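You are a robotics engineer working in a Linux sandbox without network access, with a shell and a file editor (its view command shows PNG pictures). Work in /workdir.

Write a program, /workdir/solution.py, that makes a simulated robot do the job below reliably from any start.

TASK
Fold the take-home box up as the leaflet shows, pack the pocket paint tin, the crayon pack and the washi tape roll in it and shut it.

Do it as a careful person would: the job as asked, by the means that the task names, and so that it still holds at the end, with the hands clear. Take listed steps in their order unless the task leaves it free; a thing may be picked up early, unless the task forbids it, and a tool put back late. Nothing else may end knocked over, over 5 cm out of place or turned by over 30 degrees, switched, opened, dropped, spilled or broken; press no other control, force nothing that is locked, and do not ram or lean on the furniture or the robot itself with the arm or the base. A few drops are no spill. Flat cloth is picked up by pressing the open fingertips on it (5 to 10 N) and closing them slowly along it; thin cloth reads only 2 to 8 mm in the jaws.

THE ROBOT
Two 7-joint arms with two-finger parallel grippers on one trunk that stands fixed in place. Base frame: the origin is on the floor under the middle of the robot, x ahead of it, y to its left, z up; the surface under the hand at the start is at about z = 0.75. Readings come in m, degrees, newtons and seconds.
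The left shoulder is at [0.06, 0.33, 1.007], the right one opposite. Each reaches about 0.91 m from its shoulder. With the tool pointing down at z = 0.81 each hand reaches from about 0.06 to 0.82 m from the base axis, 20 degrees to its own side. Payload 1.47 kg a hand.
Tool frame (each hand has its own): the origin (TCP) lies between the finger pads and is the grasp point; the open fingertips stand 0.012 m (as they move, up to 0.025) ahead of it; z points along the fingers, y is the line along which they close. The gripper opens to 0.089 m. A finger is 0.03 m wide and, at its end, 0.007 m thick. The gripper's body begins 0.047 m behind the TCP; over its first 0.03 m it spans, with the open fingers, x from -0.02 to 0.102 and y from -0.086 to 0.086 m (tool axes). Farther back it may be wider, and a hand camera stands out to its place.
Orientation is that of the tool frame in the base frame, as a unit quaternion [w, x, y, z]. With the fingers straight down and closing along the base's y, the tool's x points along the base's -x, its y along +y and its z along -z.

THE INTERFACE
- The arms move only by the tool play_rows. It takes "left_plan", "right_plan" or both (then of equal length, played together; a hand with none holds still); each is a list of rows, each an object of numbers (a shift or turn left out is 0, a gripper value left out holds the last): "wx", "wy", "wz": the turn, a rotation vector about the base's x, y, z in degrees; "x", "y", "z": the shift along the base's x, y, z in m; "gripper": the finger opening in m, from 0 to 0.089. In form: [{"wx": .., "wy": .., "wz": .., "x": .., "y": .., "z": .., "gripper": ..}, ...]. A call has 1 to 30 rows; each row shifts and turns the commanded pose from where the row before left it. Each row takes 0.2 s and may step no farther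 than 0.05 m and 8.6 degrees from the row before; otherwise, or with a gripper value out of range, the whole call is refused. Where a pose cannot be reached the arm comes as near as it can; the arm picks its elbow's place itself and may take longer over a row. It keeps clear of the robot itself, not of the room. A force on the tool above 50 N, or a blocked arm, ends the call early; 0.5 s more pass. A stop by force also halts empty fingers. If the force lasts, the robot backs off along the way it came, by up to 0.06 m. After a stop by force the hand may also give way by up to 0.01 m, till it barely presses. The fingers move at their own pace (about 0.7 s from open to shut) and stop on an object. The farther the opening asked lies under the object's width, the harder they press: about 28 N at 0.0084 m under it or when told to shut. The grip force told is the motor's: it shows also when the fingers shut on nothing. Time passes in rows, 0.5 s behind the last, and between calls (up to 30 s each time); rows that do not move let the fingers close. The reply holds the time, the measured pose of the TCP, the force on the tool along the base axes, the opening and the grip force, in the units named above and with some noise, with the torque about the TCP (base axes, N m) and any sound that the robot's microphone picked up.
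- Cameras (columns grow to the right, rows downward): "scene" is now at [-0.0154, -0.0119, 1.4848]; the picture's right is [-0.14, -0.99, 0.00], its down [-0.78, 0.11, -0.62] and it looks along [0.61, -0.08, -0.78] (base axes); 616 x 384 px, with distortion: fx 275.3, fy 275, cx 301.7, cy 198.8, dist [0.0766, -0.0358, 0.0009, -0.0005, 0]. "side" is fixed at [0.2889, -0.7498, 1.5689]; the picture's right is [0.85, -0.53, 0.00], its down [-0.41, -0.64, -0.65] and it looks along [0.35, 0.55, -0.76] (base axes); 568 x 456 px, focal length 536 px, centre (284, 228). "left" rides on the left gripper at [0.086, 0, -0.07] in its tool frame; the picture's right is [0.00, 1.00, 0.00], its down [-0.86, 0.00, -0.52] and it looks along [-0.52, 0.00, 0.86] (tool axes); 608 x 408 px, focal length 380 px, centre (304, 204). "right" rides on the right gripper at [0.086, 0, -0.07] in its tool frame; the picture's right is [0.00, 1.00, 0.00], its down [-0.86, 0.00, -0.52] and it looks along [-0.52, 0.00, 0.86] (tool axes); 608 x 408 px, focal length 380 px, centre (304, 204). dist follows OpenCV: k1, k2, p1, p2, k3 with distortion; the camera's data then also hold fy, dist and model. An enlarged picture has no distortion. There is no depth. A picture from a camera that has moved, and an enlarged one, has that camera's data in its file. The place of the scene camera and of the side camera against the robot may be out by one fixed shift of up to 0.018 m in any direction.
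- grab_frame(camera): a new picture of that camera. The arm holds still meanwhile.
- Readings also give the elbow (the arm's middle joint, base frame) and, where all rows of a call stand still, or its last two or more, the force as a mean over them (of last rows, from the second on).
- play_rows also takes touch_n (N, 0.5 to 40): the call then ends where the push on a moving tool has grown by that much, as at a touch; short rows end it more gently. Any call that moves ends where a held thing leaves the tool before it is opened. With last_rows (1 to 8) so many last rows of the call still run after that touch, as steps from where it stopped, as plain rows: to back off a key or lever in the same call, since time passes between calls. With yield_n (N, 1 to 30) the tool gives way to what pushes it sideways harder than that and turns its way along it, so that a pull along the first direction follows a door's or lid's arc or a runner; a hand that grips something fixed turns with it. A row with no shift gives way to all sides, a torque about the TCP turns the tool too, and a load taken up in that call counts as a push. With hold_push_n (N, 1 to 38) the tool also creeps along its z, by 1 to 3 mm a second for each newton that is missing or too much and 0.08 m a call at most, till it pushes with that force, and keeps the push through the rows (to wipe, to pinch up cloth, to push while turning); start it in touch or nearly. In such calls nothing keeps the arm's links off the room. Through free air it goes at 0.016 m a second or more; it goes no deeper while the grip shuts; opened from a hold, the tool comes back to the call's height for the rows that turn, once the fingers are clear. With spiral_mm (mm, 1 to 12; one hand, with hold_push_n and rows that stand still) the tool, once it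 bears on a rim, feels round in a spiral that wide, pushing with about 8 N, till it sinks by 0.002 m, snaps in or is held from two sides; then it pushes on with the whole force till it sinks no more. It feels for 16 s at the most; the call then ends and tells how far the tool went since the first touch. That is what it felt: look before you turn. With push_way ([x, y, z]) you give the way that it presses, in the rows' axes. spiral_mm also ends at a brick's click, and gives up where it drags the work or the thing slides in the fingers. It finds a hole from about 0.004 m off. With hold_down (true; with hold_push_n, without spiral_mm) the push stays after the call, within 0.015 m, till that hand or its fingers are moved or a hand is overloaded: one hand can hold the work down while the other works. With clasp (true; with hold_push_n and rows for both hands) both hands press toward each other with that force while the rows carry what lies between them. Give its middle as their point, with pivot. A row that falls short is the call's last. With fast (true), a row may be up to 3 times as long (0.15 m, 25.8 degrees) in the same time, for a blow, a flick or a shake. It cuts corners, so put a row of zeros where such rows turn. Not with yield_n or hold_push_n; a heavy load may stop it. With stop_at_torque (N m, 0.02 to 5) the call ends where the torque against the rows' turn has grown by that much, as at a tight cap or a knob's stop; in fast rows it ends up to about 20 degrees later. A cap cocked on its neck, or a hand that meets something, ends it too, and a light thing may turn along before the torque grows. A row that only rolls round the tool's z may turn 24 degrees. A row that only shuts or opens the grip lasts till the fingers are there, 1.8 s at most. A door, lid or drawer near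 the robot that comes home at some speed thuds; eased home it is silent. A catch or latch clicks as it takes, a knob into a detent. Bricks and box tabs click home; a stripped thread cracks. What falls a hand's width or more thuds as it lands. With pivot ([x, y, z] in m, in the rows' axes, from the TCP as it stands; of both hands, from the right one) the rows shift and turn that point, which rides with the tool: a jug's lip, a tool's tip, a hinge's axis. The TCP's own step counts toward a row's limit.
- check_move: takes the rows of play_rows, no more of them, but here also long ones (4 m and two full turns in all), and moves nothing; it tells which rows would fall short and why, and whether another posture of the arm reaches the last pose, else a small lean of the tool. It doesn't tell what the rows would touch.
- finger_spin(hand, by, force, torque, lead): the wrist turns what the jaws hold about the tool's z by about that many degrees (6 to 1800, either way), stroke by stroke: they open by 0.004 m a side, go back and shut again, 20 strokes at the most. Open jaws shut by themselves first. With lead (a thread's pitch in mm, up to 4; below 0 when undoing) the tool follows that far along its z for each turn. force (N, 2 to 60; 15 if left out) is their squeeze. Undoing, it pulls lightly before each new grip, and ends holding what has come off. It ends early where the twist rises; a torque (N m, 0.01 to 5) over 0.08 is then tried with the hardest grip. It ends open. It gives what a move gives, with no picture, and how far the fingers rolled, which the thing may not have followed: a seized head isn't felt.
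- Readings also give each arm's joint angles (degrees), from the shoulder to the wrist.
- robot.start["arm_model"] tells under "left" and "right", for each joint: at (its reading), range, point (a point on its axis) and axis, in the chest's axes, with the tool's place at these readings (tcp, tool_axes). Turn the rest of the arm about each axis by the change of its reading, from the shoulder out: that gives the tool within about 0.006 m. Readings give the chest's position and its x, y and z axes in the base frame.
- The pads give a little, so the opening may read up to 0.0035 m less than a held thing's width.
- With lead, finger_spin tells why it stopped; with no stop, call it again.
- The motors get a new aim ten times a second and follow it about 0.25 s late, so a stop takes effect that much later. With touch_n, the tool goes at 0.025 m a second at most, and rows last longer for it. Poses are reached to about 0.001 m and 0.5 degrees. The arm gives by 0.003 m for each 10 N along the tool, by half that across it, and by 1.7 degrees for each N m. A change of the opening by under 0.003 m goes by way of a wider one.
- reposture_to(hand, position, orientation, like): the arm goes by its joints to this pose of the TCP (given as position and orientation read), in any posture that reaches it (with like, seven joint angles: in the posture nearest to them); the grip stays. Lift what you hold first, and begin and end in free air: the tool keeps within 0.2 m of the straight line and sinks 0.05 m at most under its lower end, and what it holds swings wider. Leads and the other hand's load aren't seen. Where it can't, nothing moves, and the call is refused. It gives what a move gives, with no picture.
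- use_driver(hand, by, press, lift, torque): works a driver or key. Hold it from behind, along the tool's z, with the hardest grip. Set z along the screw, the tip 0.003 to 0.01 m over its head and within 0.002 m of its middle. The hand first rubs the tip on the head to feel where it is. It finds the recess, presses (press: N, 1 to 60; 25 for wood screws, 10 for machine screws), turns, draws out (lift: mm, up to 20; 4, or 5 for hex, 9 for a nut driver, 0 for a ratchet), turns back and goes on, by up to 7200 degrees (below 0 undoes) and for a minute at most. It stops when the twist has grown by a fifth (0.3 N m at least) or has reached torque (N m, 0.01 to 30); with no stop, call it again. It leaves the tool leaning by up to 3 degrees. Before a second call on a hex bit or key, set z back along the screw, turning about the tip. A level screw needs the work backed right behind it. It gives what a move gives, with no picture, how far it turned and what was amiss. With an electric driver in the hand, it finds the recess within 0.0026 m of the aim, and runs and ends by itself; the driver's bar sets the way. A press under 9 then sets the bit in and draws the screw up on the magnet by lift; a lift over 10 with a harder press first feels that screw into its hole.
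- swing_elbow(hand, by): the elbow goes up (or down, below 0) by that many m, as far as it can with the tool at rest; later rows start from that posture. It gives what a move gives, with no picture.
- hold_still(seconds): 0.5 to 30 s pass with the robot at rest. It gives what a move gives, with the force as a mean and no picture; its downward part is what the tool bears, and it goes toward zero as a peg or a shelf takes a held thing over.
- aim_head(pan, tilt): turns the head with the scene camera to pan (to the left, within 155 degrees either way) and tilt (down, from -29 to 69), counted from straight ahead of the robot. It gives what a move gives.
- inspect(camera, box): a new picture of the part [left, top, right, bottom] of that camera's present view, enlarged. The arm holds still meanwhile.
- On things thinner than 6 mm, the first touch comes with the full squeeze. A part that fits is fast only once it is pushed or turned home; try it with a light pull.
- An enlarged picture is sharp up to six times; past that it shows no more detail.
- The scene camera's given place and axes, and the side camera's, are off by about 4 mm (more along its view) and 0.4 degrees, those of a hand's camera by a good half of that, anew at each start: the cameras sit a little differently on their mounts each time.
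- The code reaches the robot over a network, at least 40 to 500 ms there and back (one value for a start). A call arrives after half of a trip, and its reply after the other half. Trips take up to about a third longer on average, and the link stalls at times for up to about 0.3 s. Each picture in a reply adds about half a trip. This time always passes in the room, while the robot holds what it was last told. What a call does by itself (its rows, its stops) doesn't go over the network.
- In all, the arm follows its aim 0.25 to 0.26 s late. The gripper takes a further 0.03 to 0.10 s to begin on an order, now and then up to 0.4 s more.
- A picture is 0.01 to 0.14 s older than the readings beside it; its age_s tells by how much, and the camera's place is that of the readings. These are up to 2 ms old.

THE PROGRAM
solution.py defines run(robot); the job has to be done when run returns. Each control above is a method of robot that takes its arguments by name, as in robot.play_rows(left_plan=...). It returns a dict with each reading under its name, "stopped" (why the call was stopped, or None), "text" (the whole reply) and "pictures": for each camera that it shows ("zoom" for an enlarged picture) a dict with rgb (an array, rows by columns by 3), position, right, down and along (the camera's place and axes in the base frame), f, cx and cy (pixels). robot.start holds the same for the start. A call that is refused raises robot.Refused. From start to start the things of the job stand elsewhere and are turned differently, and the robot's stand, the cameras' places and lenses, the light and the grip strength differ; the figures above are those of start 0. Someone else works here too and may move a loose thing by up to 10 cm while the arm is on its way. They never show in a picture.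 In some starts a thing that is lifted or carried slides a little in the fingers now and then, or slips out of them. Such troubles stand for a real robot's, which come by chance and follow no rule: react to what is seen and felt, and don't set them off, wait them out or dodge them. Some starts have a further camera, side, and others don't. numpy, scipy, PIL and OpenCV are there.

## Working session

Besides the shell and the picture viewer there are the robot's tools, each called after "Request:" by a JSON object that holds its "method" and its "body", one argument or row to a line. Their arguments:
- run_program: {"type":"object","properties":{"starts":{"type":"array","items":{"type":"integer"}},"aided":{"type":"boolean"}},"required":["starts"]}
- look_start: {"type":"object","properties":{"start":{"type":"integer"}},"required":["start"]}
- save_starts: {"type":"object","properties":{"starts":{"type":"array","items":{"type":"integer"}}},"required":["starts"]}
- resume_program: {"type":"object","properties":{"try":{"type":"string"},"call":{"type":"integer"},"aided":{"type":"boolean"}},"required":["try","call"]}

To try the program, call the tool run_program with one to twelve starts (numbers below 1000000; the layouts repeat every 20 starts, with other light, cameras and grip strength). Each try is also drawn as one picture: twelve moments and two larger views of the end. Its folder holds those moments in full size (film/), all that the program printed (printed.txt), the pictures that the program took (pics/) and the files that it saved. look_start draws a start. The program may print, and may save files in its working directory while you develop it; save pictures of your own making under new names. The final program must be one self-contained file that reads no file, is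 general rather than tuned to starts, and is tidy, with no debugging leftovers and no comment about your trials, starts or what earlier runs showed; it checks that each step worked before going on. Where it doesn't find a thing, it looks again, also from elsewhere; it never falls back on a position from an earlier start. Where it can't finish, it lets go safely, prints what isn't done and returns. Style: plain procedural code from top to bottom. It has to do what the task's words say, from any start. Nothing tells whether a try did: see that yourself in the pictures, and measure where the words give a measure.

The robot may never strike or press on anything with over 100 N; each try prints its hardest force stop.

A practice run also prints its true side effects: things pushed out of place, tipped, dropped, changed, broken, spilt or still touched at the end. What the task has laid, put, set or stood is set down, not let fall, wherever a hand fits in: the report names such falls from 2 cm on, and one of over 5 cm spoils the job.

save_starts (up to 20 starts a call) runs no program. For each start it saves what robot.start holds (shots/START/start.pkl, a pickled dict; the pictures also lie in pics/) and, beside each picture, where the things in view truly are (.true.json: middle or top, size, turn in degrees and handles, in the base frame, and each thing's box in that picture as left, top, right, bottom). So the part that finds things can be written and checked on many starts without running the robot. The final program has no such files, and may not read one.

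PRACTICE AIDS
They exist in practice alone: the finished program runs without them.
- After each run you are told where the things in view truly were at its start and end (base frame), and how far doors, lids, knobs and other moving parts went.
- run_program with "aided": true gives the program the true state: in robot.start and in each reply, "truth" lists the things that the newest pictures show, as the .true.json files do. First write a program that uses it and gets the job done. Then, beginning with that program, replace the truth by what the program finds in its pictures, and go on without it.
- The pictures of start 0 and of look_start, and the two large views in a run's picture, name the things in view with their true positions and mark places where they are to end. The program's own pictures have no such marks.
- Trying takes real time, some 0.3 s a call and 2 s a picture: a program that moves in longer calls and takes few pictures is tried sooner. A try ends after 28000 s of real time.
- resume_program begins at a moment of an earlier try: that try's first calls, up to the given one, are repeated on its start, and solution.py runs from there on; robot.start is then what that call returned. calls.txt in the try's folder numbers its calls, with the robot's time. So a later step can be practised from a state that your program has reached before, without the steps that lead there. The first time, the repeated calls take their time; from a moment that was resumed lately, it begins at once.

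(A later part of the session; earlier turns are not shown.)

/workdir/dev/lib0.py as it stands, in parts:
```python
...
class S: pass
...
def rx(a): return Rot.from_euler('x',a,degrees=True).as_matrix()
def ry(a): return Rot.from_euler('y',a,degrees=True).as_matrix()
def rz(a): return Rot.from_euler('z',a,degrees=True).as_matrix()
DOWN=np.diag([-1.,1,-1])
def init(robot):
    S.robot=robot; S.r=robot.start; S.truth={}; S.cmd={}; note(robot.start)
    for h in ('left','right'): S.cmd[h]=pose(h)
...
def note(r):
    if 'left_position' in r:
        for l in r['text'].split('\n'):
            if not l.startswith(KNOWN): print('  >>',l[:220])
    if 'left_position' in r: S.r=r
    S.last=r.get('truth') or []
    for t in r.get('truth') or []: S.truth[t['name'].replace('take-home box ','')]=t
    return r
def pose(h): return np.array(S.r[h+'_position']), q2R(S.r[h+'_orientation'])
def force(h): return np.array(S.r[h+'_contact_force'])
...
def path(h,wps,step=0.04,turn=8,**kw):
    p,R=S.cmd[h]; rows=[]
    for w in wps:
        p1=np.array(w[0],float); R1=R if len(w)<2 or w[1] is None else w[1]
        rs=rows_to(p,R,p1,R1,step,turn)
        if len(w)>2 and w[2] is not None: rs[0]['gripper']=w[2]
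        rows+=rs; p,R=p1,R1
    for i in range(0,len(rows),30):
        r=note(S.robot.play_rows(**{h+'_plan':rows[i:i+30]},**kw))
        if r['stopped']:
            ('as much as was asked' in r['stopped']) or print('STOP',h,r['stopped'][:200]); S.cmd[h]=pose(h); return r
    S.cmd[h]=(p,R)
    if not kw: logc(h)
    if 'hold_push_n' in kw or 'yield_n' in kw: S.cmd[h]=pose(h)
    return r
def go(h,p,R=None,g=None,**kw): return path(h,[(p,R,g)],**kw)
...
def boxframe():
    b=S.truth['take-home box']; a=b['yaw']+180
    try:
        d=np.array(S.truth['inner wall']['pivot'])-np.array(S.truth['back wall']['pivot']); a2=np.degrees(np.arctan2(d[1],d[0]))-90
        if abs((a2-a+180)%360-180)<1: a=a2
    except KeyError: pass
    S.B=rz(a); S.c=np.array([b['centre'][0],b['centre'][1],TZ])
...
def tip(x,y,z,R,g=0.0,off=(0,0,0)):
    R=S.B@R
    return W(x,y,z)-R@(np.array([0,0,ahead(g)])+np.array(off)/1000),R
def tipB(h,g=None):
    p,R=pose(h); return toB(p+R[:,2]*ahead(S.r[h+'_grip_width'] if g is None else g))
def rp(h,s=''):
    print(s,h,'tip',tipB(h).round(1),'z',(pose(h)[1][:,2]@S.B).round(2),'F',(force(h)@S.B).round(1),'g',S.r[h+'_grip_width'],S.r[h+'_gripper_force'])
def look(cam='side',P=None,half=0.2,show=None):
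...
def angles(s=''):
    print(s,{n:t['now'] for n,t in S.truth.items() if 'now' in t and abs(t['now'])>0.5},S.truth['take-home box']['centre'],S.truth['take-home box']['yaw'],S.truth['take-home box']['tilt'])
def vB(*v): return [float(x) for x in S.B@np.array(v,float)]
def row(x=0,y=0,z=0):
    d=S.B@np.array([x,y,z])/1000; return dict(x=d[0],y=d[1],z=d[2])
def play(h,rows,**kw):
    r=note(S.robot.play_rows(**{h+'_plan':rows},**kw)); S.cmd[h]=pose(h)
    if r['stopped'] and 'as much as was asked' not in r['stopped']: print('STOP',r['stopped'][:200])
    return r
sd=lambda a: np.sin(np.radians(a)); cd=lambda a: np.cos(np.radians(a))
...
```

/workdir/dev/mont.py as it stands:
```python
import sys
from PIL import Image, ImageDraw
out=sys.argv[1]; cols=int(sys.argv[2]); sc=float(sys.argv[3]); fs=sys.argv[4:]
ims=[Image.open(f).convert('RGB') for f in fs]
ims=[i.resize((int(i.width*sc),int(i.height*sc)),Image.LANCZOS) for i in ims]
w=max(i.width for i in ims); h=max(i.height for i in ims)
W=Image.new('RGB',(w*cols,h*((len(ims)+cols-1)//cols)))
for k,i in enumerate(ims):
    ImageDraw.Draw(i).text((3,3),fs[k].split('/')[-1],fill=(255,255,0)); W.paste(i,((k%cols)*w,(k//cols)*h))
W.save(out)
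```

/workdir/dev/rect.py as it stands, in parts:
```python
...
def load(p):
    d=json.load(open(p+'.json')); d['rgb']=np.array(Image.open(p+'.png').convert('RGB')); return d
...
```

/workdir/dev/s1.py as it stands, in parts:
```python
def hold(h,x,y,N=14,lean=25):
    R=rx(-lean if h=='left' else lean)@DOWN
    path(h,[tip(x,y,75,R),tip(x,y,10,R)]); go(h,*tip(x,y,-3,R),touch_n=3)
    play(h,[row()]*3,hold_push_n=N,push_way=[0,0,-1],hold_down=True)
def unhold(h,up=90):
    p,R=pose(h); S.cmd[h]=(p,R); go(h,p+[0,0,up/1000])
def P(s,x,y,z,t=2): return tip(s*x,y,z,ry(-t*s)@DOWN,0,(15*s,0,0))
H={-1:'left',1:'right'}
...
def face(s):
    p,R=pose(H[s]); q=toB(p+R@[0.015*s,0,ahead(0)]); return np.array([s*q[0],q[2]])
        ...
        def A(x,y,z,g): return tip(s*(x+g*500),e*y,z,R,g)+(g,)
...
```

Request:
{"method": "run_program", "body": {
  "starts": [17],
  "aided": true
}}

```text
start 17: the program ran to its end; ended at 131 s after 83 calls; force stops 3, the hardest at 59 N; side effects: kit box is still touched; picture: runs/021_start17/film.png
truly, at the start (base frame, m): take-home box middle [0.426, -0.091, 0.751], turned -176.0 degrees; pocket paint tin middle [0.6, 0.184, 0.759], turned 176.0 degrees; take-home box inside top [0.426, -0.093, 0.753], turned -176.0 degrees; crayon pack middle [0.458, 0.234, 0.759], turned 96.0 degrees; washi tape roll middle [0.328, 0.152, 0.759], turned -96.0 degrees; take-home box left side middle [0.534, -0.083, 0.751], turned to -0.0 degrees (shut 90.0, open 0.0); take-home box back wall middle [0.434, -0.204, 0.751], turned to -0.0 degrees (shut 90.0, open 0.0); take-home box front wall middle [0.418, 0.022, 0.751], turned to -0.0 degrees (shut 90.0, open 0.0); take-home box right side middle [0.318, -0.098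, 0.751], turned to -0.0 degrees (shut 90.0, open 0.0); take-home box left back ear middle [0.542, -0.196, 0.751], turned to 0.0 degrees (shut 90.0, open 0.0); take-home box left front ear middle [0.526, 0.029, 0.751], turned to -0.0 degrees (shut 90.0, open 0.0); take-home box wall top middle [0.416, 0.052, 0.751], turned to -0.0 degrees (shut 90.0, open 0.0); take-home box right back ear middle [0.326, -0.211, 0.751], turned to 0.0 degrees (shut 90.0, open 0.0); take-home box inner wall middle [0.414, 0.081, 0.751], turned to -0.0 degrees (shut 90.0, open 0.0); take-home box right front ear middle [0.311, 0.014, 0.751], turned to -0.0 degrees (shut 90.0, open 0.0); box leaflet middle [0.721, -0.187, 0.883], turned -88.0 degrees
truly, at the end (base frame, m): take-home box middle [0.422, -0.094, 0.751], turned 179.0 degrees; pocket paint tin middle [0.6, 0.184, 0.759], turned 176.0 degrees; take-home box inside top [0.422, -0.096, 0.753], turned 179.0 degrees; crayon pack middle [0.458, 0.234, 0.759], turned 96.0 degrees; washi tape roll middle [0.328, 0.152, 0.759], turned -96.0 degrees; take-home box right side middle [0.339, -0.093, 0.778], turned to 87.2 degrees (shut 90.0, open 0.0); take-home box front wall middle [0.424, 0.019, 0.752], turned to 0.1 degrees (shut 90.0, open 0.0); take-home box wall top middle [0.425, 0.049, 0.752], turned to -0.0 degrees (shut 90.0, open 0.0); take-home box right front ear middle [0.324, 0.014, 0.777], turned to -36.4 degrees (shut 90.0, open 0.0); take-home box left side middle [0.53, -0.096, 0.752], turned to 0.2 degrees (shut 90.0, open 0.0); take-home box right back ear middle [0.32, -0.199, 0.777], turned to -36.4 degrees (shut 90.0, open 0.0); take-home box inner wall middle [0.425, 0.078, 0.752], turned to -0.0 degrees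 (shut 90.0, open 0.0); take-home box left front ear middle [0.532, 0.016, 0.752], turned to 0.1 degrees (shut 90.0, open 0.0); take-home box back wall middle [0.42, -0.208, 0.752], turned to 0.0 degrees (shut 90.0, open 0.0); take-home box right lid wing middle [0.32, -0.317, 0.752], turned to 0.9 degrees (shut 90.0, open 0.0); take-home box left back ear middle [0.528, -0.209, 0.752], turned to 0.3 degrees (shut 90.0, open 0.0)
truly, parts that move: take-home box left side turns from 90 (shut) to 0 (open) degrees: -0 at the start, -0 to 9.2 on the way, 0.2 at the end; take-home box back wall turns from 90 (shut) to 0 (open) degrees: -0 at the start, -0.8 to 2.9 on the way, 0 at the end; take-home box front wall turns from 90 (shut) to 0 (open) degrees: -0 at the start, -0 to 1 on the way, 0.1 at the end; take-home box right side turns from 90 (shut) to 0 (open) degrees: -0 at the start, -0 to 160.5 on the way, 87.2 at the end; take-home box left back ear turns from 90 (shut) to 0 (open) degrees: 0 at the start, 0 to 0.3 on the way, 0.3 at the end; take-home box left front ear turns from 90 (shut) to 0 (open) degrees: -0 at the start, -0 to 0.2 on the way, 0.1 at the end; take-home box wall top turns from 90 (shut) to 0 (open) degrees: -0 at the start, -0 to -0 on the way, -0 at the end; take-home box right back ear turns from 90 (shut) to 0 (open) degrees: 0 at the start, -75.9 to 0 on the way, -36.4 at the end
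ar': -36.5, 'right front ear': -36.5, 'right lid wing': 1.0} [0.421, -0.094, 0.751] 179.0 0
rest 0.0
STOP right stopped in row 13 (right hand): the force on the tool passed its limit at 59 N (the readings are from after the stop); the commanded pose is now the measured one
down l [15.6  4.7] F[-1.8  1.5  4.1] r [21.1  3. ] F[-3.7 -1.9  6.6]  {'right side': 87.2, 'right back ear': -36.4, 'right front ear': -36.5, 'right lid wing': 1.0} [0.421, -0.094, 0.751] 179.0 0
rest 0.2
STOP right stopped in row 13 (right hand): the force on the tool passed its limit at 55 N (the readings are from after the stop); the commanded pose is now the measured one
down l [15.   5.1] F[-2.1  1.2  0.9] r [29.1  2.9] F[-1.5 -2.1  5.9]  {'right side': 87.2, 'right back ear': -36.4, 'right front ear': -36.4, 'right lid wing': 1.0} [0.422, -0.094, 0.751] 179.0 0
rest 0.2
STOP right stopped in row 13 (right hand): the force on the tool passed its limit at 59 N (the readings are from after the stop); the commanded pose is now the measured one
down l [15.5  5. ] F[-1.  -0.3  1.3] r [27.2  2.9] F[-1.2 -1.8  5.3]  {'right side': 87.2, 'right back ear': -36.4, 'right front ear': -36.4, 'right lid wing': 1.0} [0.422, -0.094, 0.751] 179.0 0
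rest 0.2
  >> right hand out of reach, approached as far as the arm can: row 12 (row 12: joint 2, 7 at its end (1 is at the shoulder); short by 0.03 m and 0.0 degrees)
  >> right hand out of reach, approached as far as the arm can: row 1 (row 1: joint 2, 7 at its end (1 is at the shoulder); short by 0.006 m and 0.0 degrees)
swept -36.4 pinched 0.0319 -36.4   >> right hand out of reach, approached as far as the arm can: row 2 (row 2: joint 2, 7 at its end (1 is at the shoulder); short by 0.01 m and 0.0 degrees)
rest -36.4
 {'right side': 87.2, 'right back ear': -36.4, 'right front ear': -36.4, 'right lid wing': 0.9} [0.422, -0.094, 0.751] 179.0 0
  >> right hand out of reach, approached as far as the arm can: row 1 (row 1: joint 2, 7 at its end (1 is at the shoulder); short by 0.034 m and 0.0 degrees)
  >> right hand out of reach, approached as far as the arm can: row 7 (row 7: the arm would meet the robot's body; short by 0.01 m and 0.0 degrees)
swept 0.3 pinched 0.0319 0.3   >> right hand out of reach, approached as far as the arm can: row 2 (row 2: the arm would meet the robot's body; short by 0.017 m and 0.0 degrees)
rest 0.3
 {'right side': 87.2, 'right back ear': -36.4, 'right front ear': -36.4, 'right lid wing': 0.9} [0.422, -0.094, 0.751] 179.0 0
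```

```bash
cd /workdir; head -14 runs/021_start17/printed.txt | cut -c1-250; python - <<'E'
import json
for l in list(open('runs/021_start17/comp.jsonl'))[::6]:
    d=json.loads(l); print(d['h'][0],d['q'])
E
```

```text
buckle l [124.1  27.3] F[-24.7   2.7   8.6] r [136.6   8.4] F[23.3  0.8  0. ]  {'left side': 9.2, 'right side': 31.2} [0.429, -0.093, 0.751] -176.0 0
down l [27.1 34.5] F[-5.   3.5  3.8] r [26.   3.5] F[ 6.1  0.2 12.1]  {'left side': 1.2, 'right side': 136.7, 'right back ear': -3.8, 'right front ear': -3.9} [0.449, -0.092, 0.751] -179.0 0
rest 72.0
down l [20.5 27.6] F[-4.   6.1 22.3] r [25.3  3.4] F[ 4.8 -1.6 14.7]  {'left side': 1.2, 'right side': 150.0, 'right back ear': -37.1, 'right front ear': -37.2} [0.448, -0.092, 0.751] -179.0 0
rest 81.5
down l [19.7 17.3] F[-1.   6.5 16.6] r [25.   3.4] F[ 5.  -2.2 15. ]  {'left side': 1.2, 'right side': 160.5, 'right back ear': -75.9, 'right front ear': -75.9} [0.448, -0.092, 0.751] -179.0 0
rest 87.9
buckle l [91.2  1.3] F[-29.5   2.7  12.7] r [122.5  34. ] F[35.7 -0.4  5.2]  {'left side': 1.2, 'back wall': 2.9, 'front wall': 1.0, 'right side': 101.8, 'right back ear': -36.5, 'right front ear': -36.5, 'right lid wing': 1.0} [0.438, -0.098, 0.764]
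down l [16.5  3.8] F[-3.8  2.6 13. ] r [18.3 29.8] F[-0.5  0.5 -1.4]  {'right side': 87.2, 'right back ear': -36.5, 'right front ear': -36.5, 'right lid wing': 1.0} [0.421, -0.094, 0.751] 179.0 0
rest 0.0
STOP right stopped in row 13 (right hand): the force on the tool passed its limit at 59 N (the readings are from after the stop); the commanded pose is now the measured one
down l [15.6  4.7] F[-1.8  1.5  4.1] r [21.1  3. ] F[-3.7 -1.9  6.6]  {'right side': 87.2, 'right back ear': -36.4, 'right front ear': -36.5, 'right lid wing': 1.0} [0.421, -0.094, 0.751] 179.0 0
rest 0.2
STOP right stopped in row 13 (right hand): the force on the tool passed its limit at 55 N (the readings are from after the stop); the commanded pose is now the measured one
r [19.7, 21.7, 2.7, 101.2, -2.1, 55.3, -160.6]
l [97.1, 32.0, -34.9, 114.2, 29.7, 43.5, -132.6]
l [98.6, 30.5, -35.1, 115.7, 28.4, 42.8, -130.5]
l [99.0, 15.8, -43.1, 123.6, 17.1, 46.9, -132.0]
l [97.9, 15.8, -42.0, 123.4, 16.8, 46.8, -131.8]
r [-15.6, 44.3, 42.8, 100.5, -38.7, 50.0, -136.4]
r [-20.3, 35.6, 45.9, 109.2, -37.3, 46.0, -134.6]
r [-24.7, 24.5, 53.4, 127.1, -31.2, 41.0, -130.9]
r [-24.6, 23.4, 53.2, 126.3, -29.8, 41.2, -132.5]
r [-68.0, 114.1, 117.2, 162.0, -71.5, 121.4, -175.4]
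```

```bash
cd /workdir; python - <<'E'
import pickle,numpy as np
d=pickle.load(open('shots/18/start.pkl','rb'))
for h in ('left','right'):
    print(h,d[h+'_position'],d['pictures'][h]['position'],d['pictures'][h]['along'])
    m=d['arm_model'][h]; print(m['at'],m['axis'],m['range'])
E
grep -n "RF=\|def F" runs/014_start18/solution.py; python dev/mont.py pics/m.png 2 1.0 runs/021_start17/pics/$(ls runs/021_start17/pics | grep 'zoom.png' | sed -n 1p) runs/021_start17/pics/$(ls runs/021_start17/pics | grep 'zoom.png' | sed -n 5p) runs/021_start17/pics/$(ls runs/021_start17/pics | grep 'zoom.png' | sed -n 9p) runs/021_start17/pics/$(ls runs/021_start17/pics | grep 'zoom.png' | sed -n 10p)
```

```text
left [0.3929, 0.2445, 1.0531] [0.3073 0.245  1.1235] [ 5.151e-01  1.000e-04 -8.572e-01]
[66.69, -36.47, -38.82, 126.88, -22.0, 83.59, -143.59] [[0.0, 0.0, -1.0], [0.9184, 0.3957, 0.0], [0.2352, -0.5459, -0.8041], [0.516, 0.7712, -0.3727], [-0.8, 0.5894, 0.1121], [0.5932, 0.8051, -0.0004], [0.0007, 0.0, 1.0]] [[-175.0, 175.0], [-116.0, 118.0], [-175.0, 175.0], [-3.0, 181.0], [-175.0, 175.0], [-95.0, 178.0], [-175.0, 175.0]]
right [0.3878, -0.0535, 1.0747] [ 0.3033 -0.0533  1.146 ] [ 5.156e-01  2.000e-04 -8.568e-01]
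[35.6, -9.78, 4.1, 109.76, 0.7, 80.01, -140.5] [[0.0, 0.0, 1.0], [-0.5821, 0.8131, 0.0], [-0.1382, -0.0989, 0.9855], [-0.6378, 0.7701, -0.0121], [0.7598, 0.6266, -0.1736], [-0.6363, 0.7715, -0.0001], [0.0, -0.0001, -1.0]] [[-175.0, 175.0], [-116.0, 118.0], [-175.0, 175.0], [-3.0, 181.0], [-175.0, 175.0], [-95.0, 178.0], [-175.0, 175.0]]
113:    RN=ry(2)@DOWN; RF=ry(-2)@DOWN
115:    def F(x,z): return tip(x,Y,z,RF,0,(15,0,0))
```

View /workdir/pics/m.png

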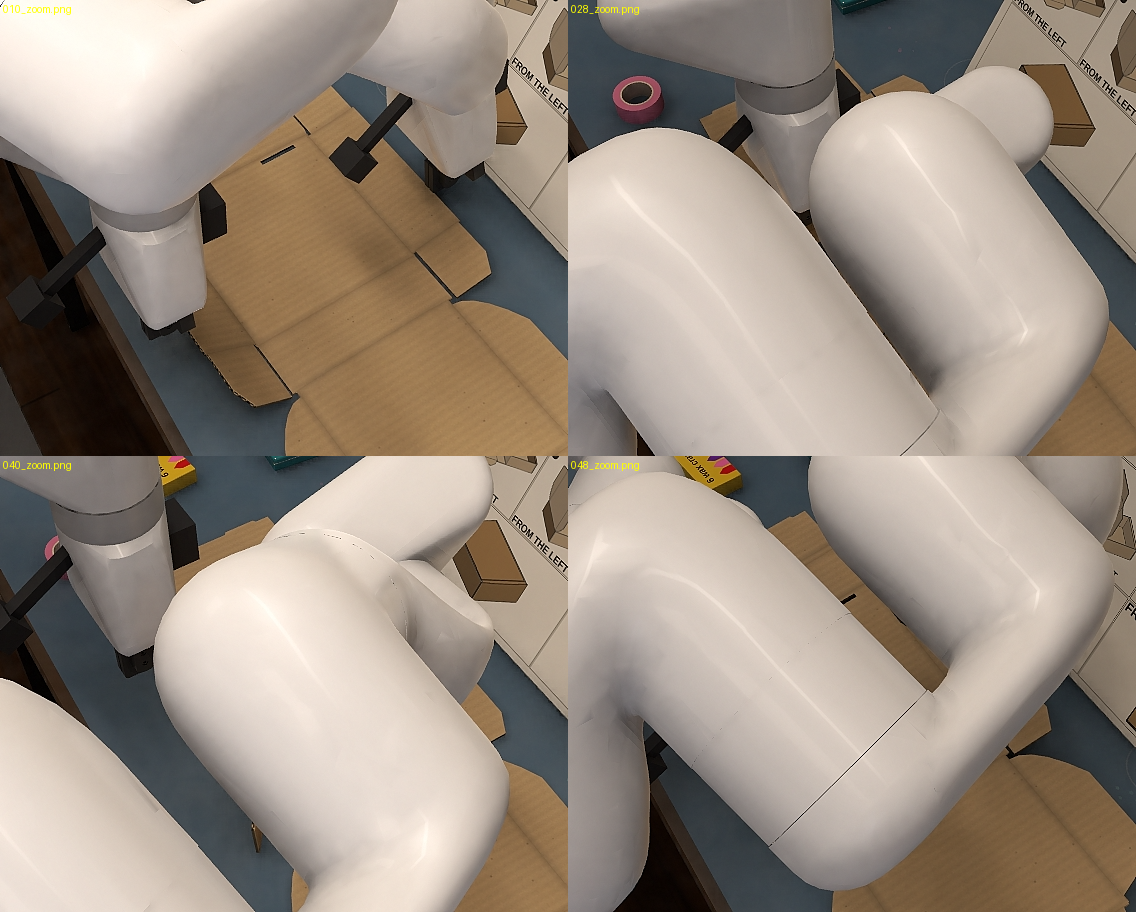

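```bash
cd /workdir; cat >> dev/lib0.py <<'E'

def spin(h,a):
    n=int(np.ceil(abs(a)/22)); p,R=S.cmd[h]
    note(S.robot.play_rows(**{h+'_plan':[dict(zip(('wx','wy','wz'),-R[:,2]*a/n))]*n})); S.cmd[h]=(p,R@rz(-a))
E
cat > dev/t.py <<'E'
def lift(h,u,N,hgt,n):
    def st(t): print(t,'tip',tipB(h).round(1),'F',(force(h)@S.B).round(1),'other',(force('left' if h=='right' else 'right')@S.B).round(1),end=' '); look(); angles()
    play(h,[row()]*3,hold_push_n=N,push_way=vB(*u),hold_down=True); st('pre')
    play(h,[row(0,0,hgt/n)]*n,hold_push_n=N,push_way=vB(*u),hold_down=True); st('lift')
    play(h,[row(*(-np.array(u)*10))]*3+[row(0,0,25)]*3); st('rest')
def run(robot):
    init(robot); boxframe()
    go('right',*P(1,145,-40,120),g=0.0)
    go('left',*P(-1,145,0,120),g=0.0)
    for s,N in ((-1,14),(1,11)):
        h=H[s]
        hold(H[-s],-s*35,0,22); look(); boxframe()
        path(h,[P(s,143,0,90),P(s,143,0,8)]); go(h,*P(s,143,0,-0.3),step=0.005); go(h,*P(s,133,0,-0.3),step=0.005)
        lift(h,(-s,0,0),N,26,6)
        unhold(H[-s]); look(); boxframe()
    go('left',*P(-1,50,50,130))
    go('right',*P(1,100,-235,130))
    spin('right',-270)
    hold('left',0,-190,22,30)
    for s,N in ((1,8),(-1,11)):
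        look(); boxframe(); h='right'; g=0.06
        def Q(x,z): return tip(s*x,-235,z,ry(4*s)@rz(90)@DOWN,g,(0,30*s,0))+(g,)
        path(h,[tip(s*110,-330,90,rz(90)@DOWN)])
        path(h,[Q(130,90),Q(130,8)]); go(h,*Q(130,0.1),step=0.005); go(h,*Q(120,0.1),step=0.005)
        lift(h,(-s,0,0),N,22,6)
        path(h,[tip(s*110,-330,90,rz(90)@DOWN)])
E
cat dev/lib0.py dev/s1.py dev/t.py > solution.py
```

```text
(no output)
```

Request:
{"method": "run_program", "body": {
  "starts": [17],
  "aided": true
}}

```text
start 17: the program ran to its end; ended at 91 s after 62 calls; force stops 1, the hardest at 50 N; side effects: kit box lid is still touched; picture: runs/022_start17/film.png
truly, at the start (base frame, m): take-home box middle [0.426, -0.091, 0.751], turned -176.0 degrees; pocket paint tin middle [0.6, 0.184, 0.759], turned 176.0 degrees; take-home box inside top [0.426, -0.093, 0.753], turned -176.0 degrees; crayon pack middle [0.458, 0.234, 0.759], turned 96.0 degrees; washi tape roll middle [0.328, 0.152, 0.759], turned -96.0 degrees; take-home box left side middle [0.534, -0.083, 0.751], turned to -0.0 degrees (shut 90.0, open 0.0); take-home box back wall middle [0.434, -0.204, 0.751], turned to -0.0 degrees (shut 90.0, open 0.0); take-home box front wall middle [0.418, 0.022, 0.751], turned to -0.0 degrees (shut 90.0, open 0.0); take-home box right side middle [0.318, -0.098, 0.751], turned to -0.0 degrees (shut 90.0, open 0.0); take-home box left back ear middle [0.542, -0.196, 0.751], turned to 0.0 degrees (shut 90.0, open 0.0); take-home box left front ear middle [0.526, 0.029, 0.751], turned to -0.0 degrees (shut 90.0, open 0.0); take-home box wall top middle [0.416, 0.052, 0.751], turned to -0.0 degrees (shut 90.0, open 0.0); take-home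 box right back ear middle [0.326, -0.211, 0.751], turned to 0.0 degrees (shut 90.0, open 0.0); take-home box inner wall middle [0.414, 0.081, 0.751], turned to -0.0 degrees (shut 90.0, open 0.0); take-home box right front ear middle [0.311, 0.014, 0.751], turned to -0.0 degrees (shut 90.0, open 0.0); box leaflet middle [0.721, -0.187, 0.883], turned -88.0 degrees
truly, at the end (base frame, m): take-home box middle [0.436, -0.093, 0.752], turned -177.0 degrees; pocket paint tin middle [0.6, 0.184, 0.759], turned 176.0 degrees; take-home box inside top [0.436, -0.095, 0.753], turned -177.0 degrees; crayon pack middle [0.458, 0.234, 0.759], turned 96.0 degrees; washi tape roll middle [0.328, 0.152, 0.759], turned -96.0 degrees; take-home box lid middle [0.45, -0.314, 0.751], turned to 0.1 degrees (shut 90.0, open 0.0); take-home box back wall middle [0.443, -0.206, 0.751], turned to -0.1 degrees (shut 90.0, open 0.0); take-home box left lid wing middle [0.547, -0.312, 0.752], turned to 0.1 degrees (shut 90.0, open 0.0); take-home box right lid wing middle [0.352, -0.323, 0.752], turned to 0.1 degrees (shut 90.0, open 0.0); take-home box left back ear middle [0.551, -0.199, 0.752], turned to 0.1 degrees (shut 90.0, open 0.0); take-home box right back ear middle [0.335, -0.212, 0.752], turned to 0.0 degrees (shut 90.0, open 0.0); take-home box lid flap middle [0.456, -0.417, 0.751], turned to 0.0 degrees (shut 90.0, open 0.0); take-home box left side middle [0.544, -0.087, 0.752], turned to 0.0 degrees (shut 90.0, open 0.0); take-home box right side middle [0.328, -0.1, 0.752], turned to 1.2 degrees (shut 90.0, open 0.0); take-home box front wall middle [0.43, 0.02, 0.752], turned to 0.0 degrees (shut 90.0, open 0.0); box leaflet middle [0.739, -0.183, 0.883], turned -85.0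 degrees
truly, parts that move: take-home box left side turns from 90 (shut) to 0 (open) degrees: -0 at the start, -0 to 1.4 on the way, 0 at the end; take-home box back wall turns from 90 (shut) to 0 (open) degrees: -0 at the start, -0.1 to 0.1 on the way, -0.1 at the end; take-home box front wall turns from 90 (shut) to 0 (open) degrees: -0 at the start, -0 to -0 on the way, 0 at the end; take-home box right side turns from 90 (shut) to 0 (open) degrees: -0 at the start, -0 to 1.2 on the way, 1.2 at the end; take-home box left back ear turns from 90 (shut) to 0 (open) degrees: 0 at the start, 0 to 0.1 on the way, 0.1 at the end; take-home box left front ear turns from 90 (shut) to 0 (open) degrees: -0 at the start, -0 to -0 on the way, 0 at the end; take-home box wall top turns from 90 (shut) to 0 (open) degrees: -0 at the start, -0 to -0 on the way, -0 at the end; take-home box right back ear turns from 90 (shut) to 0 (open) degrees: 0 at the start, 0 to 0.1 on the way, 0 at the end
STOP stopped in row 3 (right hand): the force on the tool passed its limit at 50 N (the readings are from after the stop); the commanded pose is now the measured one
pre tip [-146.2   -1.3    1.4] F [-0.1 -0.1  0.4] other [0.2 0.4 2.8]  {} [0.431, -0.09, 0.751] -176.0 0
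lift tip [-115.5   -1.    27.5] F [-0.7 -0.6 -1.2] other [ 1.4 -1.1  3.8]  {'right side': 1.2} [0.435, -0.09, 0.751] -176.0 0
rest tip [-133.6   -0.5  102.2] F [ 0.2  0.5 -0.2] other [2.3 0.4 2.4]  {'right side': 1.2} [0.435, -0.09, 0.751] -176.0 0
pre tip [149.5   0.5   2. ] F [10.4  0.5  0.1] other [-4.2  4.8 20.7]  {'left side': 1.4, 'right side': 1.2} [0.435, -0.091, 0.751] -177.0 0
lift tip [140.1   1.5  25.4] F [ 0.1 -0.  -0.4] other [-4.5  5.6 20.6]  {'right side': 1.2} [0.435, -0.091, 0.751] -177.0 0
rest tip [159.9   2.3 101.5] F [ 0.5 -0.8 -0.2] other [-6.5  6.8 23.4]  {'right side': 1.2} [0.435, -0.091, 0.751] -177.0 0
pre tip [ 148.4 -233.8    2.3] F [2.9 0.1 5. ] other [-2.9  6.3 21.1]  {'right side': 1.2} [0.436, -0.093, 0.751] -177.0 0
lift tip [ 124.2 -234.    21.1] F [-1.   0.7  0.8] other [-2.6  6.9 20.5]  {'right side': 1.2} [0.436, -0.093, 0.751] -177.0 0
rest tip [ 147.6 -232.3   95.4] F [ 0.3  0.1 -0.3] other [-2.7  6.1 21.1]  {'right side': 1.2} [0.436, -0.093, 0.752] -177.0 0
pre tip [-151.4 -236.4    1.9] F [-7.3  0.2 13.5] other [-2.7  6.3 20.8]  {'right side': 1.2} [0.436, -0.093, 0.752] -177.0 0
lift tip [-124.4 -236.8   21.2] F [ 0.5 -0.5  0.3] other [-3.7  5.3 22. ]  {'right side': 1.2} [0.436, -0.093, 0.752] -177.0 0
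rest tip [-146.3 -236.7   96. ] F [-0.1  0.8 -0.4] other [-2.1  4.6 21.1]  {'right side': 1.2} [0.436, -0.093, 0.752] -177.0 0
```

```bash
cd /workdir; python dev/fitc.py 0; cat >> dev/lib0.py <<'E'
KJ=np.array([450,750,1500,1500,230,235,80.])
def comp(h):
    m=S.robot.start['arm_model'][h]; q=S.r[h+'_joint angles']; Pn=np.array(m['point']); A=np.array(m['axis']); t=np.array(m['tcp'])+0.024*np.array(m['tool_axes'])[2]
    for j in range(7):
        R=Rot.from_rotvec(A[j]*np.radians(q[j]-m['at'][j])).as_matrix()
        t=Pn[j]+R@(t-Pn[j]); Pn[j+1:]=Pn[j]+(Pn[j+1:]-Pn[j])@R.T; A[j+1:]=A[j+1:]@R.T
    J=np.cross(A,t-Pn).T
    return S.B.T@(J/KJ@J.T)@S.B*1000
E
cat > dev/t.py <<'E'
def bias(h,N,b):
    for i in range(3):
        e=(force(h)@S.B)[:2]-np.array(b)
        if np.linalg.norm(e)<2: break
        d=e*0.42
        play(h,[row(d[0]/3,d[1]/3)]*3+[row()]*2,hold_push_n=N,push_way=[0,0,-1],hold_down=True); rp(h,'bias')
def run(robot):
    init(robot); boxframe()
    go('right',*P(1,145,-40,120),g=0.0)
    go('left',*P(-1,145,0,120),g=0.0)
    for s,Fr in ((-1,15),(1,15)):
        h=H[s]
        hold(H[-s],-s*20,0,28); rp(H[-s],'hold'); bias(H[-s],28,(-s*8,0)); look(); boxframe()
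        path(h,[P(s,143,0,90),P(s,143,0,8)]); go(h,*P(s,143,0,-0.3),step=0.005); go(h,*P(s,131,0,-0.3),step=0.004); st('edge')
        c=face(s)[0]-53.4; C=comp(h)
        def at(a,Fr):
            Ft=3.7*min(1,a/14); F=np.array([s*(Fr*cd(a)+Ft*sd(a)),0,Fr*sd(a)-Ft*cd(a)]); d=C@F
            return P(s,c+53.4*cd(a)-s*d[0],-d[1],53.4*sd(a)-d[2]-0.5)
        path(h,[at(0,Fr)],step=0.003); st('pre')
        path(h,[at(a,f) for a,f in ((7,Fr),(14,Fr),(21,Fr),(28,Fr),(35,Fr),(42,Fr))],step=0.008); st('lift')
        path(h,[P(s,140,0,35),P(s,143,0,80)],step=0.015); st('rest')
        unhold(H[-s]); look(); boxframe()
E
cat dev/lib0.py dev/s1.py dev/t.py > solution.py
```

```text
K [ 665.74  803.18 1085.29 3122.6   292.43  200.81   54.61] 1.677887633205187
[[ 0.46  0.15  0.24]
 [ 0.15  0.95 -0.18]
 [ 0.24 -0.18  0.4 ]]
```

Request:
{"method": "run_program", "body": {
  "starts": [17,7],
  "aided": true
}}

```text
start 17: the program ran to its end; ended at 57 s after 40 calls; force stops 2, the hardest at 54 N; side effects: none; picture: runs/023_start17/film.png
truly, at the start (base frame, m): take-home box middle [0.426, -0.091, 0.751], turned -176.0 degrees; pocket paint tin middle [0.6, 0.184, 0.759], turned 176.0 degrees; take-home box inside top [0.426, -0.093, 0.753], turned -176.0 degrees; crayon pack middle [0.458, 0.234, 0.759], turned 96.0 degrees; washi tape roll middle [0.328, 0.152, 0.759], turned -96.0 degrees; take-home box left side middle [0.534, -0.083, 0.751], turned to -0.0 degrees (shut 90.0, open 0.0); take-home box back wall middle [0.434, -0.204, 0.751], turned to -0.0 degrees (shut 90.0, open 0.0); take-home box front wall middle [0.418, 0.022, 0.751], turned to -0.0 degrees (shut 90.0, open 0.0); take-home box right side middle [0.318,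 -0.098, 0.751], turned to -0.0 degrees (shut 90.0, open 0.0); take-home box left back ear middle [0.542, -0.196, 0.751], turned to 0.0 degrees (shut 90.0, open 0.0); take-home box left front ear middle [0.526, 0.029, 0.751], turned to -0.0 degrees (shut 90.0, open 0.0); take-home box wall top middle [0.416, 0.052, 0.751], turned to -0.0 degrees (shut 90.0, open 0.0); take-home box right back ear middle [0.326, -0.211, 0.751], turned to 0.0 degrees (shut 90.0, open 0.0); take-home box inner wall middle [0.414, 0.081, 0.751], turned to -0.0 degrees (shut 90.0, open 0.0); take-home box right front ear middle [0.311, 0.014, 0.751], turned to -0.0 degrees (shut 90.0, open 0.0); box leaflet middle [0.721, -0.187, 0.883], turned -88.0 degrees
truly, at the end (base frame, m): take-home box middle [0.412, -0.096, 0.751], turned -175.0 degrees; pocket paint tin middle [0.6, 0.184, 0.759], turned 176.0 degrees; take-home box inside top [0.412, -0.098, 0.753], turned -175.0 degrees; crayon pack middle [0.458, 0.234, 0.759], turned 96.0 degrees; washi tape roll middle [0.328, 0.152, 0.759], turned -96.0 degrees; take-home box left side middle [0.52, -0.087, 0.752], turned to 0.1 degrees (shut 90.0, open 0.0); take-home box right side middle [0.306, -0.105, 0.76], turned to 19.7 degrees (shut 90.0, open 0.0); take-home box front wall middle [0.402, 0.017, 0.752], turned to 0.2 degrees (shut 90.0, open 0.0); take-home box back wall middle [0.422, -0.209, 0.751], turned to 0.0 degrees (shut 90.0, open 0.0); take-home box left back ear middle [0.529, -0.199, 0.752], turned to 0.1 degrees (shut 90.0, open 0.0); take-home box left front ear middle [0.51, 0.025, 0.752], turned to 0.1 degrees (shut 90.0, open 0.0); box leaflet middle [0.721, -0.187, 0.883], turned -88.0 degrees; take-home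 box right front ear middle [0.296, 0.007, 0.76], turned to -0.0 degrees (shut 90.0, open 0.0); take-home box wall top middle [0.4, 0.046, 0.752], turned to -0.0 degrees (shut 90.0, open 0.0); take-home box right back ear middle [0.315, -0.217, 0.76], turned to 0.0 degrees (shut 90.0, open 0.0); take-home box inner wall middle [0.397, 0.076, 0.752], turned to -0.0 degrees (shut 90.0, open 0.0)
truly, parts that move: take-home box left side turns from 90 (shut) to 0 (open) degrees: -0 at the start, -0 to 0.1 on the way, 0.1 at the end; take-home box back wall turns from 90 (shut) to 0 (open) degrees: -0 at the start, -0 to 0.1 on the way, 0 at the end; take-home box front wall turns from 90 (shut) to 0 (open) degrees: -0 at the start, -0 to 0.2 on the way, 0.2 at the end; take-home box right side turns from 90 (shut) to 0 (open) degrees: -0 at the start, -0 to 46.3 on the way, 19.7 at the end; take-home box left back ear turns from 90 (shut) to 0 (open) degrees: 0 at the start, 0 to 0.1 on the way, 0.1 at the end; take-home box left front ear turns from 90 (shut) to 0 (open) degrees: -0 at the start, -0 to 0.1 on the way, 0.1 at the end; take-home box wall top turns from 90 (shut) to 0 (open) degrees: -0 at the start, -0 to -0 on the way, -0 at the end; take-home box right back ear turns from 90 (shut) to 0 (open) degrees: 0 at the start, 0 to 0.1 on the way, 0 at the end
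hold right tip [21.8 -0.7  3.2] z [ 0.    0.43 -0.9 ] F [-11.   -4.1  30.4] g 0.0 17.6
bias right tip [21.9 -0.6  3.4] z [ 0.02  0.43 -0.9 ] F [ 2.7  2.6 28.9] g 0.0 18.1
bias right tip [21.9 -0.8  3.4] z [ 0.02  0.43 -0.9 ] F [ 5.8 -1.1 28.6] g 0.0 17.5
bias right tip [21.9 -0.8  3.5] z [ 0.02  0.43 -0.9 ] F [ 6.7  1.5 28.8] g 0.0 17.9
edge l [134.1   0. ] F[-7.1  2.6  2.5] r [7.  3.1] F[ 6.   2.2 27.8]  {} [0.426, -0.091, 0.751] -176.0 0
pre l [134.   0.] F[-17.8   1.9   2.3] r [7.  3.1] F[ 6.3  1.5 27.5]  {} [0.426, -0.091, 0.751] -176.0 0
lift l [118.3  38.6] F[-13.3   0.3   8.1] r [7.1 3.1] F[ 6.7  1.  27.8]  {'right side': 46.3} [0.426, -0.091, 0.751] -176.0 0
rest l [141.5  82. ] F[-0.5  0.6  0.3] r [6.9 3.1] F[ 5.7  1.5 29.2]  {'right side': 19.7} [0.426, -0.091, 0.751] -176.0 0
STOP left stopped in row 6 (right hand): the force on the tool passed its limit at 54 N (the readings are from after the stop) (hand on the other arm); the commanded pose is now the measured one
hold left tip [-22.6 -13.2  42.4] z [ 0.05 -0.45 -0.89] F [-7.4  4.7  7.5] g 0.0 16.6
bias left tip [-21.5 -10.8   5.5] z [ 0.04 -0.45 -0.89] F [-0.1  0.8  1.8] g 0.0 16.8
bias left tip [-20.6 -12.4   3.8] z [ 0.03 -0.46 -0.89] F [-8.7  8.9 28.1] g 0.0 16.9
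bias left tip [-20.4 -12.6   3.8] z [ 0.03 -0.46 -0.89] F [-7.1  2.4 27.5] g 0.0 16.4
STOP right stopped in row 7 (right hand): the force on the tool passed its limit at 50 N (the readings are from after the stop); the commanded pose is now the measured one
edge l [7.9 6.2] F[-0.5  0.1  3.1] r [132.4   0.2] F[2.7 0.2 0.9]  {'right side': 19.7} [0.424, -0.095, 0.751] -176.0 0
pre l [8.2 6.2] F[-1.2  1.2  3.1] r [132.    0.1] F[ 6.7 -4.9 10.7]  {'right side': 19.7} [0.424, -0.094, 0.751] -176.0 0
lift l [7.9 6.2] F[-1.9  0.2  3.5] r [108.1  27.3] F[ 0.   0.7 -0.6]  {'right side': 19.7} [0.412, -0.096, 0.751] -175.0 0
rest l [7.7 6.1] F[-0.3  0.   3.3] r [142.6  79.2] F[ 0.2 -0.5 -0.6]  {'right side': 19.7} [0.412, -0.096, 0.751] -175.0 0

start 7: the program ran to its end; ended at 46 s after 39 calls; force stops 2, the hardest at 52 N; side effects: none; picture: runs/023_start7/film.png
truly, at the start (base frame, m): take-home box middle [0.469, -0.135, 0.751], turned 164.0 degrees; pocket paint tin middle [0.474, 0.206, 0.759], turned 72.0 degrees; take-home box inside top [0.469, -0.136, 0.753], turned 164.0 degrees; crayon pack middle [0.673, 0.22, 0.759], turned 165.0 degrees; washi tape roll middle [0.373, 0.112, 0.759], turned 45.0 degrees; take-home box front wall middle [0.501, -0.026, 0.751], turned to -0.0 degrees (shut 90.0, open 0.0); take-home box right side middle [0.365, -0.105, 0.751], turned to -0.0 degrees (shut 90.0, open 0.0); take-home box wall top middle [0.509, 0.003, 0.751], turned to -0.0 degrees (shut 90.0, open 0.0); take-home box right front ear middle [0.397, 0.003, 0.751], turned to -0.0 degrees (shut 90.0, open 0.0); take-home box left side middle [0.573, -0.165, 0.751], turned to -0.0 degrees (shut 90.0, open 0.0); take-home box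 inner wall middle [0.517, 0.031, 0.751], turned to -0.0 degrees (shut 90.0, open 0.0); take-home box back wall middle [0.438, -0.244, 0.751], turned to -0.0 degrees (shut 90.0, open 0.0); take-home box left front ear middle [0.604, -0.057, 0.751], turned to -0.0 degrees (shut 90.0, open 0.0); take-home box right back ear middle [0.334, -0.213, 0.751], turned to 0.0 degrees (shut 90.0, open 0.0); take-home box left back ear middle [0.542, -0.273, 0.751], turned to 0.0 degrees (shut 90.0, open 0.0); take-home box lid middle [0.408, -0.347, 0.751], turned to 0.0 degrees (shut 90.0, open 0.0)
truly, at the end (base frame, m): take-home box middle [0.459, -0.133, 0.751], turned 166.0 degrees; pocket paint tin middle [0.474, 0.206, 0.759], turned 72.0 degrees; take-home box inside top [0.458, -0.134, 0.753], turned 166.0 degrees; crayon pack middle [0.673, 0.22, 0.759], turned 165.0 degrees; washi tape roll middle [0.373, 0.112, 0.759], turned 45.0 degrees; take-home box left side middle [0.563, -0.16, 0.752], turned to 0.0 degrees (shut 90.0, open 0.0); take-home box right side middle [0.355, -0.106, 0.759], turned to 16.6 degrees (shut 90.0, open 0.0); take-home box front wall middle [0.487, -0.023, 0.752], turned to 0.1 degrees (shut 90.0, open 0.0); take-home box left back ear middle [0.535, -0.269, 0.752], turned to 0.1 degrees (shut 90.0, open 0.0); take-home box left front ear middle [0.591, -0.051, 0.752], turned to 0.0 degrees (shut 90.0, open 0.0); take-home box back wall middle [0.43, -0.242, 0.751], turned to -0.0 degrees (shut 90.0, open 0.0); take-home box wall top middle [0.494, 0.006, 0.752], turned to 0.0 degrees (shut 90.0, open 0.0); take-home box right front ear middle [0.383, 0.003, 0.759], turned to -0.0 degrees (shut 90.0, open 0.0); box leaflet middle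 [0.804, -0.212, 0.883], turned -86.0 degrees; take-home box right back ear middle [0.327, -0.215, 0.759], turned to 0.0 degrees (shut 90.0, open 0.0); take-home box inner wall middle [0.502, 0.035, 0.752], turned to -0.0 degrees (shut 90.0, open 0.0)
truly, parts that move: take-home box front wall turns from 90 (shut) to 0 (open) degrees: -0 at the start, -0 to 0.1 on the way, 0.1 at the end; take-home box right side turns from 90 (shut) to 0 (open) degrees: -0 at the start, -0 to 43.3 on the way, 16.6 at the end; take-home box wall top turns from 90 (shut) to 0 (open) degrees: -0 at the start, -0 to -0 on the way, 0 at the end; take-home box right front ear turns from 90 (shut) to 0 (open) degrees: -0 at the start, -0 to -0 on the way, -0 at the end; take-home box left side turns from 90 (shut) to 0 (open) degrees: -0 at the start, -0 to 0.1 on the way, 0 at the end; take-home box inner wall turns from 90 (shut) to 0 (open) degrees: -0 at the start, -0 to -0 on the way, -0 at the end; take-home box back wall turns from 90 (shut) to 0 (open) degrees: -0 at the start, -0 to 0.1 on the way, -0 at the end; take-home box left front ear turns from 90 (shut) to 0 (open) degrees: -0 at the start, -0 to -0 on the way, 0 at the end
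hold right tip [21.5 -1.6  3.3] z [-0.    0.43 -0.9 ] F [-7.  -7.9 29.2] g 0.0 16.5
bias right tip [21.6 -1.6  3.4] z [ 0.01  0.44 -0.9 ] F [ 3.1  0.3 27.4] g 0.0 16.9
bias right tip [21.6 -1.7  3.4] z [ 0.01  0.44 -0.9 ] F [ 3.6  1.1 28.6] g 0.0 16.7
bias right tip [21.5 -1.7  3.4] z [ 0.02  0.44 -0.9 ] F [ 6.3  0.1 26.2] g 0.0 16.5
edge l [134.9   0.2] F[-6.2 -0.   3.4] r [5.8 3. ] F[ 5.4 -0.5 28.4]  {} [0.47, -0.135, 0.751] 164.0 0
pre l [134.9   0.1] F[-15.6  -3.5   1.9] r [5.8 3. ] F[ 6.5 -0.4 27.1]  {} [0.47, -0.135, 0.751] 164.0 0
lift l [120.6  36.5] F[-14.9  -2.5   6.3] r [6. 3.] F[ 6.2  0.6 27.3]  {'right side': 43.3} [0.47, -0.134, 0.751] 164.0 0
rest l [143.5  80.7] F[ 0.2 -0.4 -0.4] r [5.9 3.1] F[ 6.8 -0.1 28.6]  {'right side': 16.6} [0.47, -0.134, 0.751] 164.0 0
STOP left stopped in row 6 (left hand): the force on the tool passed its limit at 50 N (the readings are from after the stop) (hand on the other arm); the commanded pose is now the measured one
hold left tip [-19.   -3.6   3.3] z [ 0.   -0.42 -0.91] F [-9.1  5.3 24.8] g 0.0002 16.0
bias left tip [-18.8  -3.8   3.3] z [ 0.   -0.43 -0.9 ] F [-9.4  3.2 29.2] g 0.0002 16.9
bias left tip [-18.8  -3.7   3.3] z [ 0.01 -0.43 -0.9 ] F [-6.9  1.2 27.8] g 0.0002 15.7
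STOP right stopped in row 2 (right hand): the force on the tool passed its limit at 52 N (the readings are from after the stop); the commanded pose is now the measured one
edge l [4.1 4.6] F[-2.5  0.7  5.2] r [134.6   0.1] F[ 2.7 -3.   5.2]  {'right side': 16.6} [0.469, -0.136, 0.751] 164.0 0
pre l [4.4 4.6] F[-1.4  0.1  4.9] r [132.8   0.2] F[ 6.5 -7.2 12.7]  {'right side': 16.6} [0.467, -0.135, 0.751] 164.0 0
lift l [4.7 4.5] F[-2.5  0.7  6. ] r [110.7  26.9] F[ 0.  -0.1 -0.5]  {'right side': 16.6} [0.459, -0.133, 0.751] 166.0 0
rest l [4.6 4.5] F[-1.5  0.7  6.1] r [142.  78.] F[ 0.9 -0.3 -0.3]  {'right side': 16.6} [0.459, -0.133, 0.751] 166.0 0
```

```bash
cd /workdir; python - <<'E'
s=open('dev/lib0.py').read()
s=s.replace("print('STOP',h,r['stopped'][:200]); S.cmd[h]=pose(h); return r","print('STOP',h,r['stopped'][:200]); S.cmd={k:pose(k) for k in S.cmd}; return r")
s=s.replace("KJ=np.array([450,750,1500,1500,230,235,80.])","KJ=np.array([550,780,1200,2000,260,220,70.])")
open('dev/lib0.py','w').write(s)
E
cat > dev/s1.py <<'E'
NAME={-1:'right',1:'left'}
def hold(h,x,y,N=28,lean=25):
    R=rx(-lean if h=='left' else lean)@DOWN
    path(h,[tip(x,y,90,R),tip(x,y,10,R)]); go(h,*tip(x,y,-3,R),touch_n=3)
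    play(h,[row()]*3,hold_push_n=N,push_way=[0,0,-1],hold_down=True)
def bias(h,N,b):
    for i in range(3):
        e=(force(h)@S.B)[:2]-np.array(b)
        if np.linalg.norm(e)<2.5 and abs(force(h)[2]-N)<4: break
        d=e*0.45
        play(h,[row(d[0]/3,d[1]/3)]*3+[row()]*2,hold_push_n=N,push_way=[0,0,-1],hold_down=True)
def unhold(h,up=110):
    p,R=pose(h); S.cmd[h]=(p,R); go(h,p+[0,0,up/1000])
def park(h): go(h,*tip(0,170 if h=='left' else -170,150,DOWN))
def see(name):
    look()
    if name not in [t['name'].replace('take-home box ','') for t in S.last]: note(S.robot.grab_frame(camera='scene'))
    if name not in [t['name'].replace('take-home box ','') for t in S.last]: print('unseen',name)
    return S.truth[name]['now']
def st(h,txt):
    print(txt,tipB(h).round(1),'F',(force(h)@S.B).round(1),end=' '); look(); angles()
def edgepose(R0,u,at,r,z,t=2):
    u=np.array([u[0],u[1],0.]); R=Rot.from_rotvec(np.cross(u,[0,0,1])*np.radians(t)).as_matrix()@R0
    q=np.array([at[0],at[1],0])+u*r
    return tip(q[0],q[1],z,R,0,(-15*np.sign(R0[:,0]@u),0,0))
def lift(h,R0,u,at,L,Fr,top):
    def E(r,z): return edgepose(R0,u,at,r,z)
    u3=np.array([u[0],u[1],0.])
    path(h,[E(L+9,90)+(0.0,),E(L+9,10)]); go(h,*E(L+9,-0.3),step=0.005); go(h,*E(L-3,-0.3),step=0.004)
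    c=(tipB(h)[:2]-at)@u-15-L; C=comp(h); print('edge',c.round(1),(force(h)@S.B).round(1))
    def arc(a):
        Ft=200/L*min(1,a/14); F=u3*(Fr*cd(a)+Ft*sd(a))+[0,0,Fr*sd(a)-Ft*cd(a)]; p,R=E(c+L*cd(a),L*sd(a)-0.5)
        return p-S.B@C@F/1000,R
    path(h,[arc(0)],step=0.003)
    path(h,[arc(a) for a in np.linspace(0,top,8)[1:]],step=0.012); st(h,'lift')
    path(h,[E(L*cd(top)+18,L*sd(top)),E(L+9,L*sd(top)*0.6)],step=0.02)
def side(s):
    h='right'; u=np.array([s,0.])
    bias('left',28,(-s*7,0)); look(); boxframe()
    lift(h,DOWN,u,(s*81.4,35),53.4,15,42)
    def E(x,z): return edgepose(DOWN,u,(0,-40),x,z)
    path(h,[E(143,25),E(143,5)])
    path(h,[E(x,z) for x,z in ((120,6),(105,15),(85,36),(55,40),(30,40))],step=0.008)
    z=24
    for i in range(3):
        path(h,[E(22,z)],step=0.005); st(h,'down')
        path(h,[E(30,45),E(60,58),E(100,70)],step=0.015)
        r=see(NAME[s]+' side'); print('rest',r)
        if r>84 or r<60: break
        z=max(12,z-(87-r)*1.5)
        path(h,[E(105,40),E(55,40),E(28,40)],step=0.01)
    path(h,[E(100,100),tip(s*100,-150,120,DOWN),tip(0,-170,120,DOWN)])
def ears(h,e):
    R=rz(90*e)@DOWN
    for s in (-1,1):
        look(); boxframe(); name=f"{NAME[s]} {'front' if e>0 else 'back'} ear"
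        def A(x,y,z,g): return tip(s*(x+g*500),e*y,z,R,g)+(g,)
        g=0.05
        path(h,[A(60,150,110,g),A(150,110,110,g),A(150,110,22,g)])
        path(h,[A(90,122,22,g),A(60,122,22,g),A(36,110,22,g),A(34,53,22,g)],step=0.012)
        print('swept',see(name),end=' ')
        g=0.028
        path(h,[A(83-g*1000,53,22,g)],step=0.005)
        print('pinched',S.r[h+'_grip_width'],see(name),end=' ')
        g=0.05
        path(h,[A(34,53,22,g),A(34,105,22,g)],step=0.02); path(h,[A(34,105,110,g)])
        print('rest',see(name)); angles()
E
cat > dev/t.py <<'E'
def run(robot):
    init(robot); boxframe()
    go('right',*tip(0,-170,150,DOWN),g=0.0)
    go('left',*tip(0,120,150,DOWN),g=0.0)
    hold('left',0,50)
    side(-1); side(1)
    bias('left',14,(0,0))
    ears('right',-1)
    park('right'); unhold('left'); park('left'); look(); boxframe()
    go('right',*tip(0,-100,120,DOWN),g=0.0)
    hold('right',0,-40,14)
    ears('left',1)
E
cat dev/lib0.py dev/s1.py dev/t.py > solution.py
```

```text
(no output)
```

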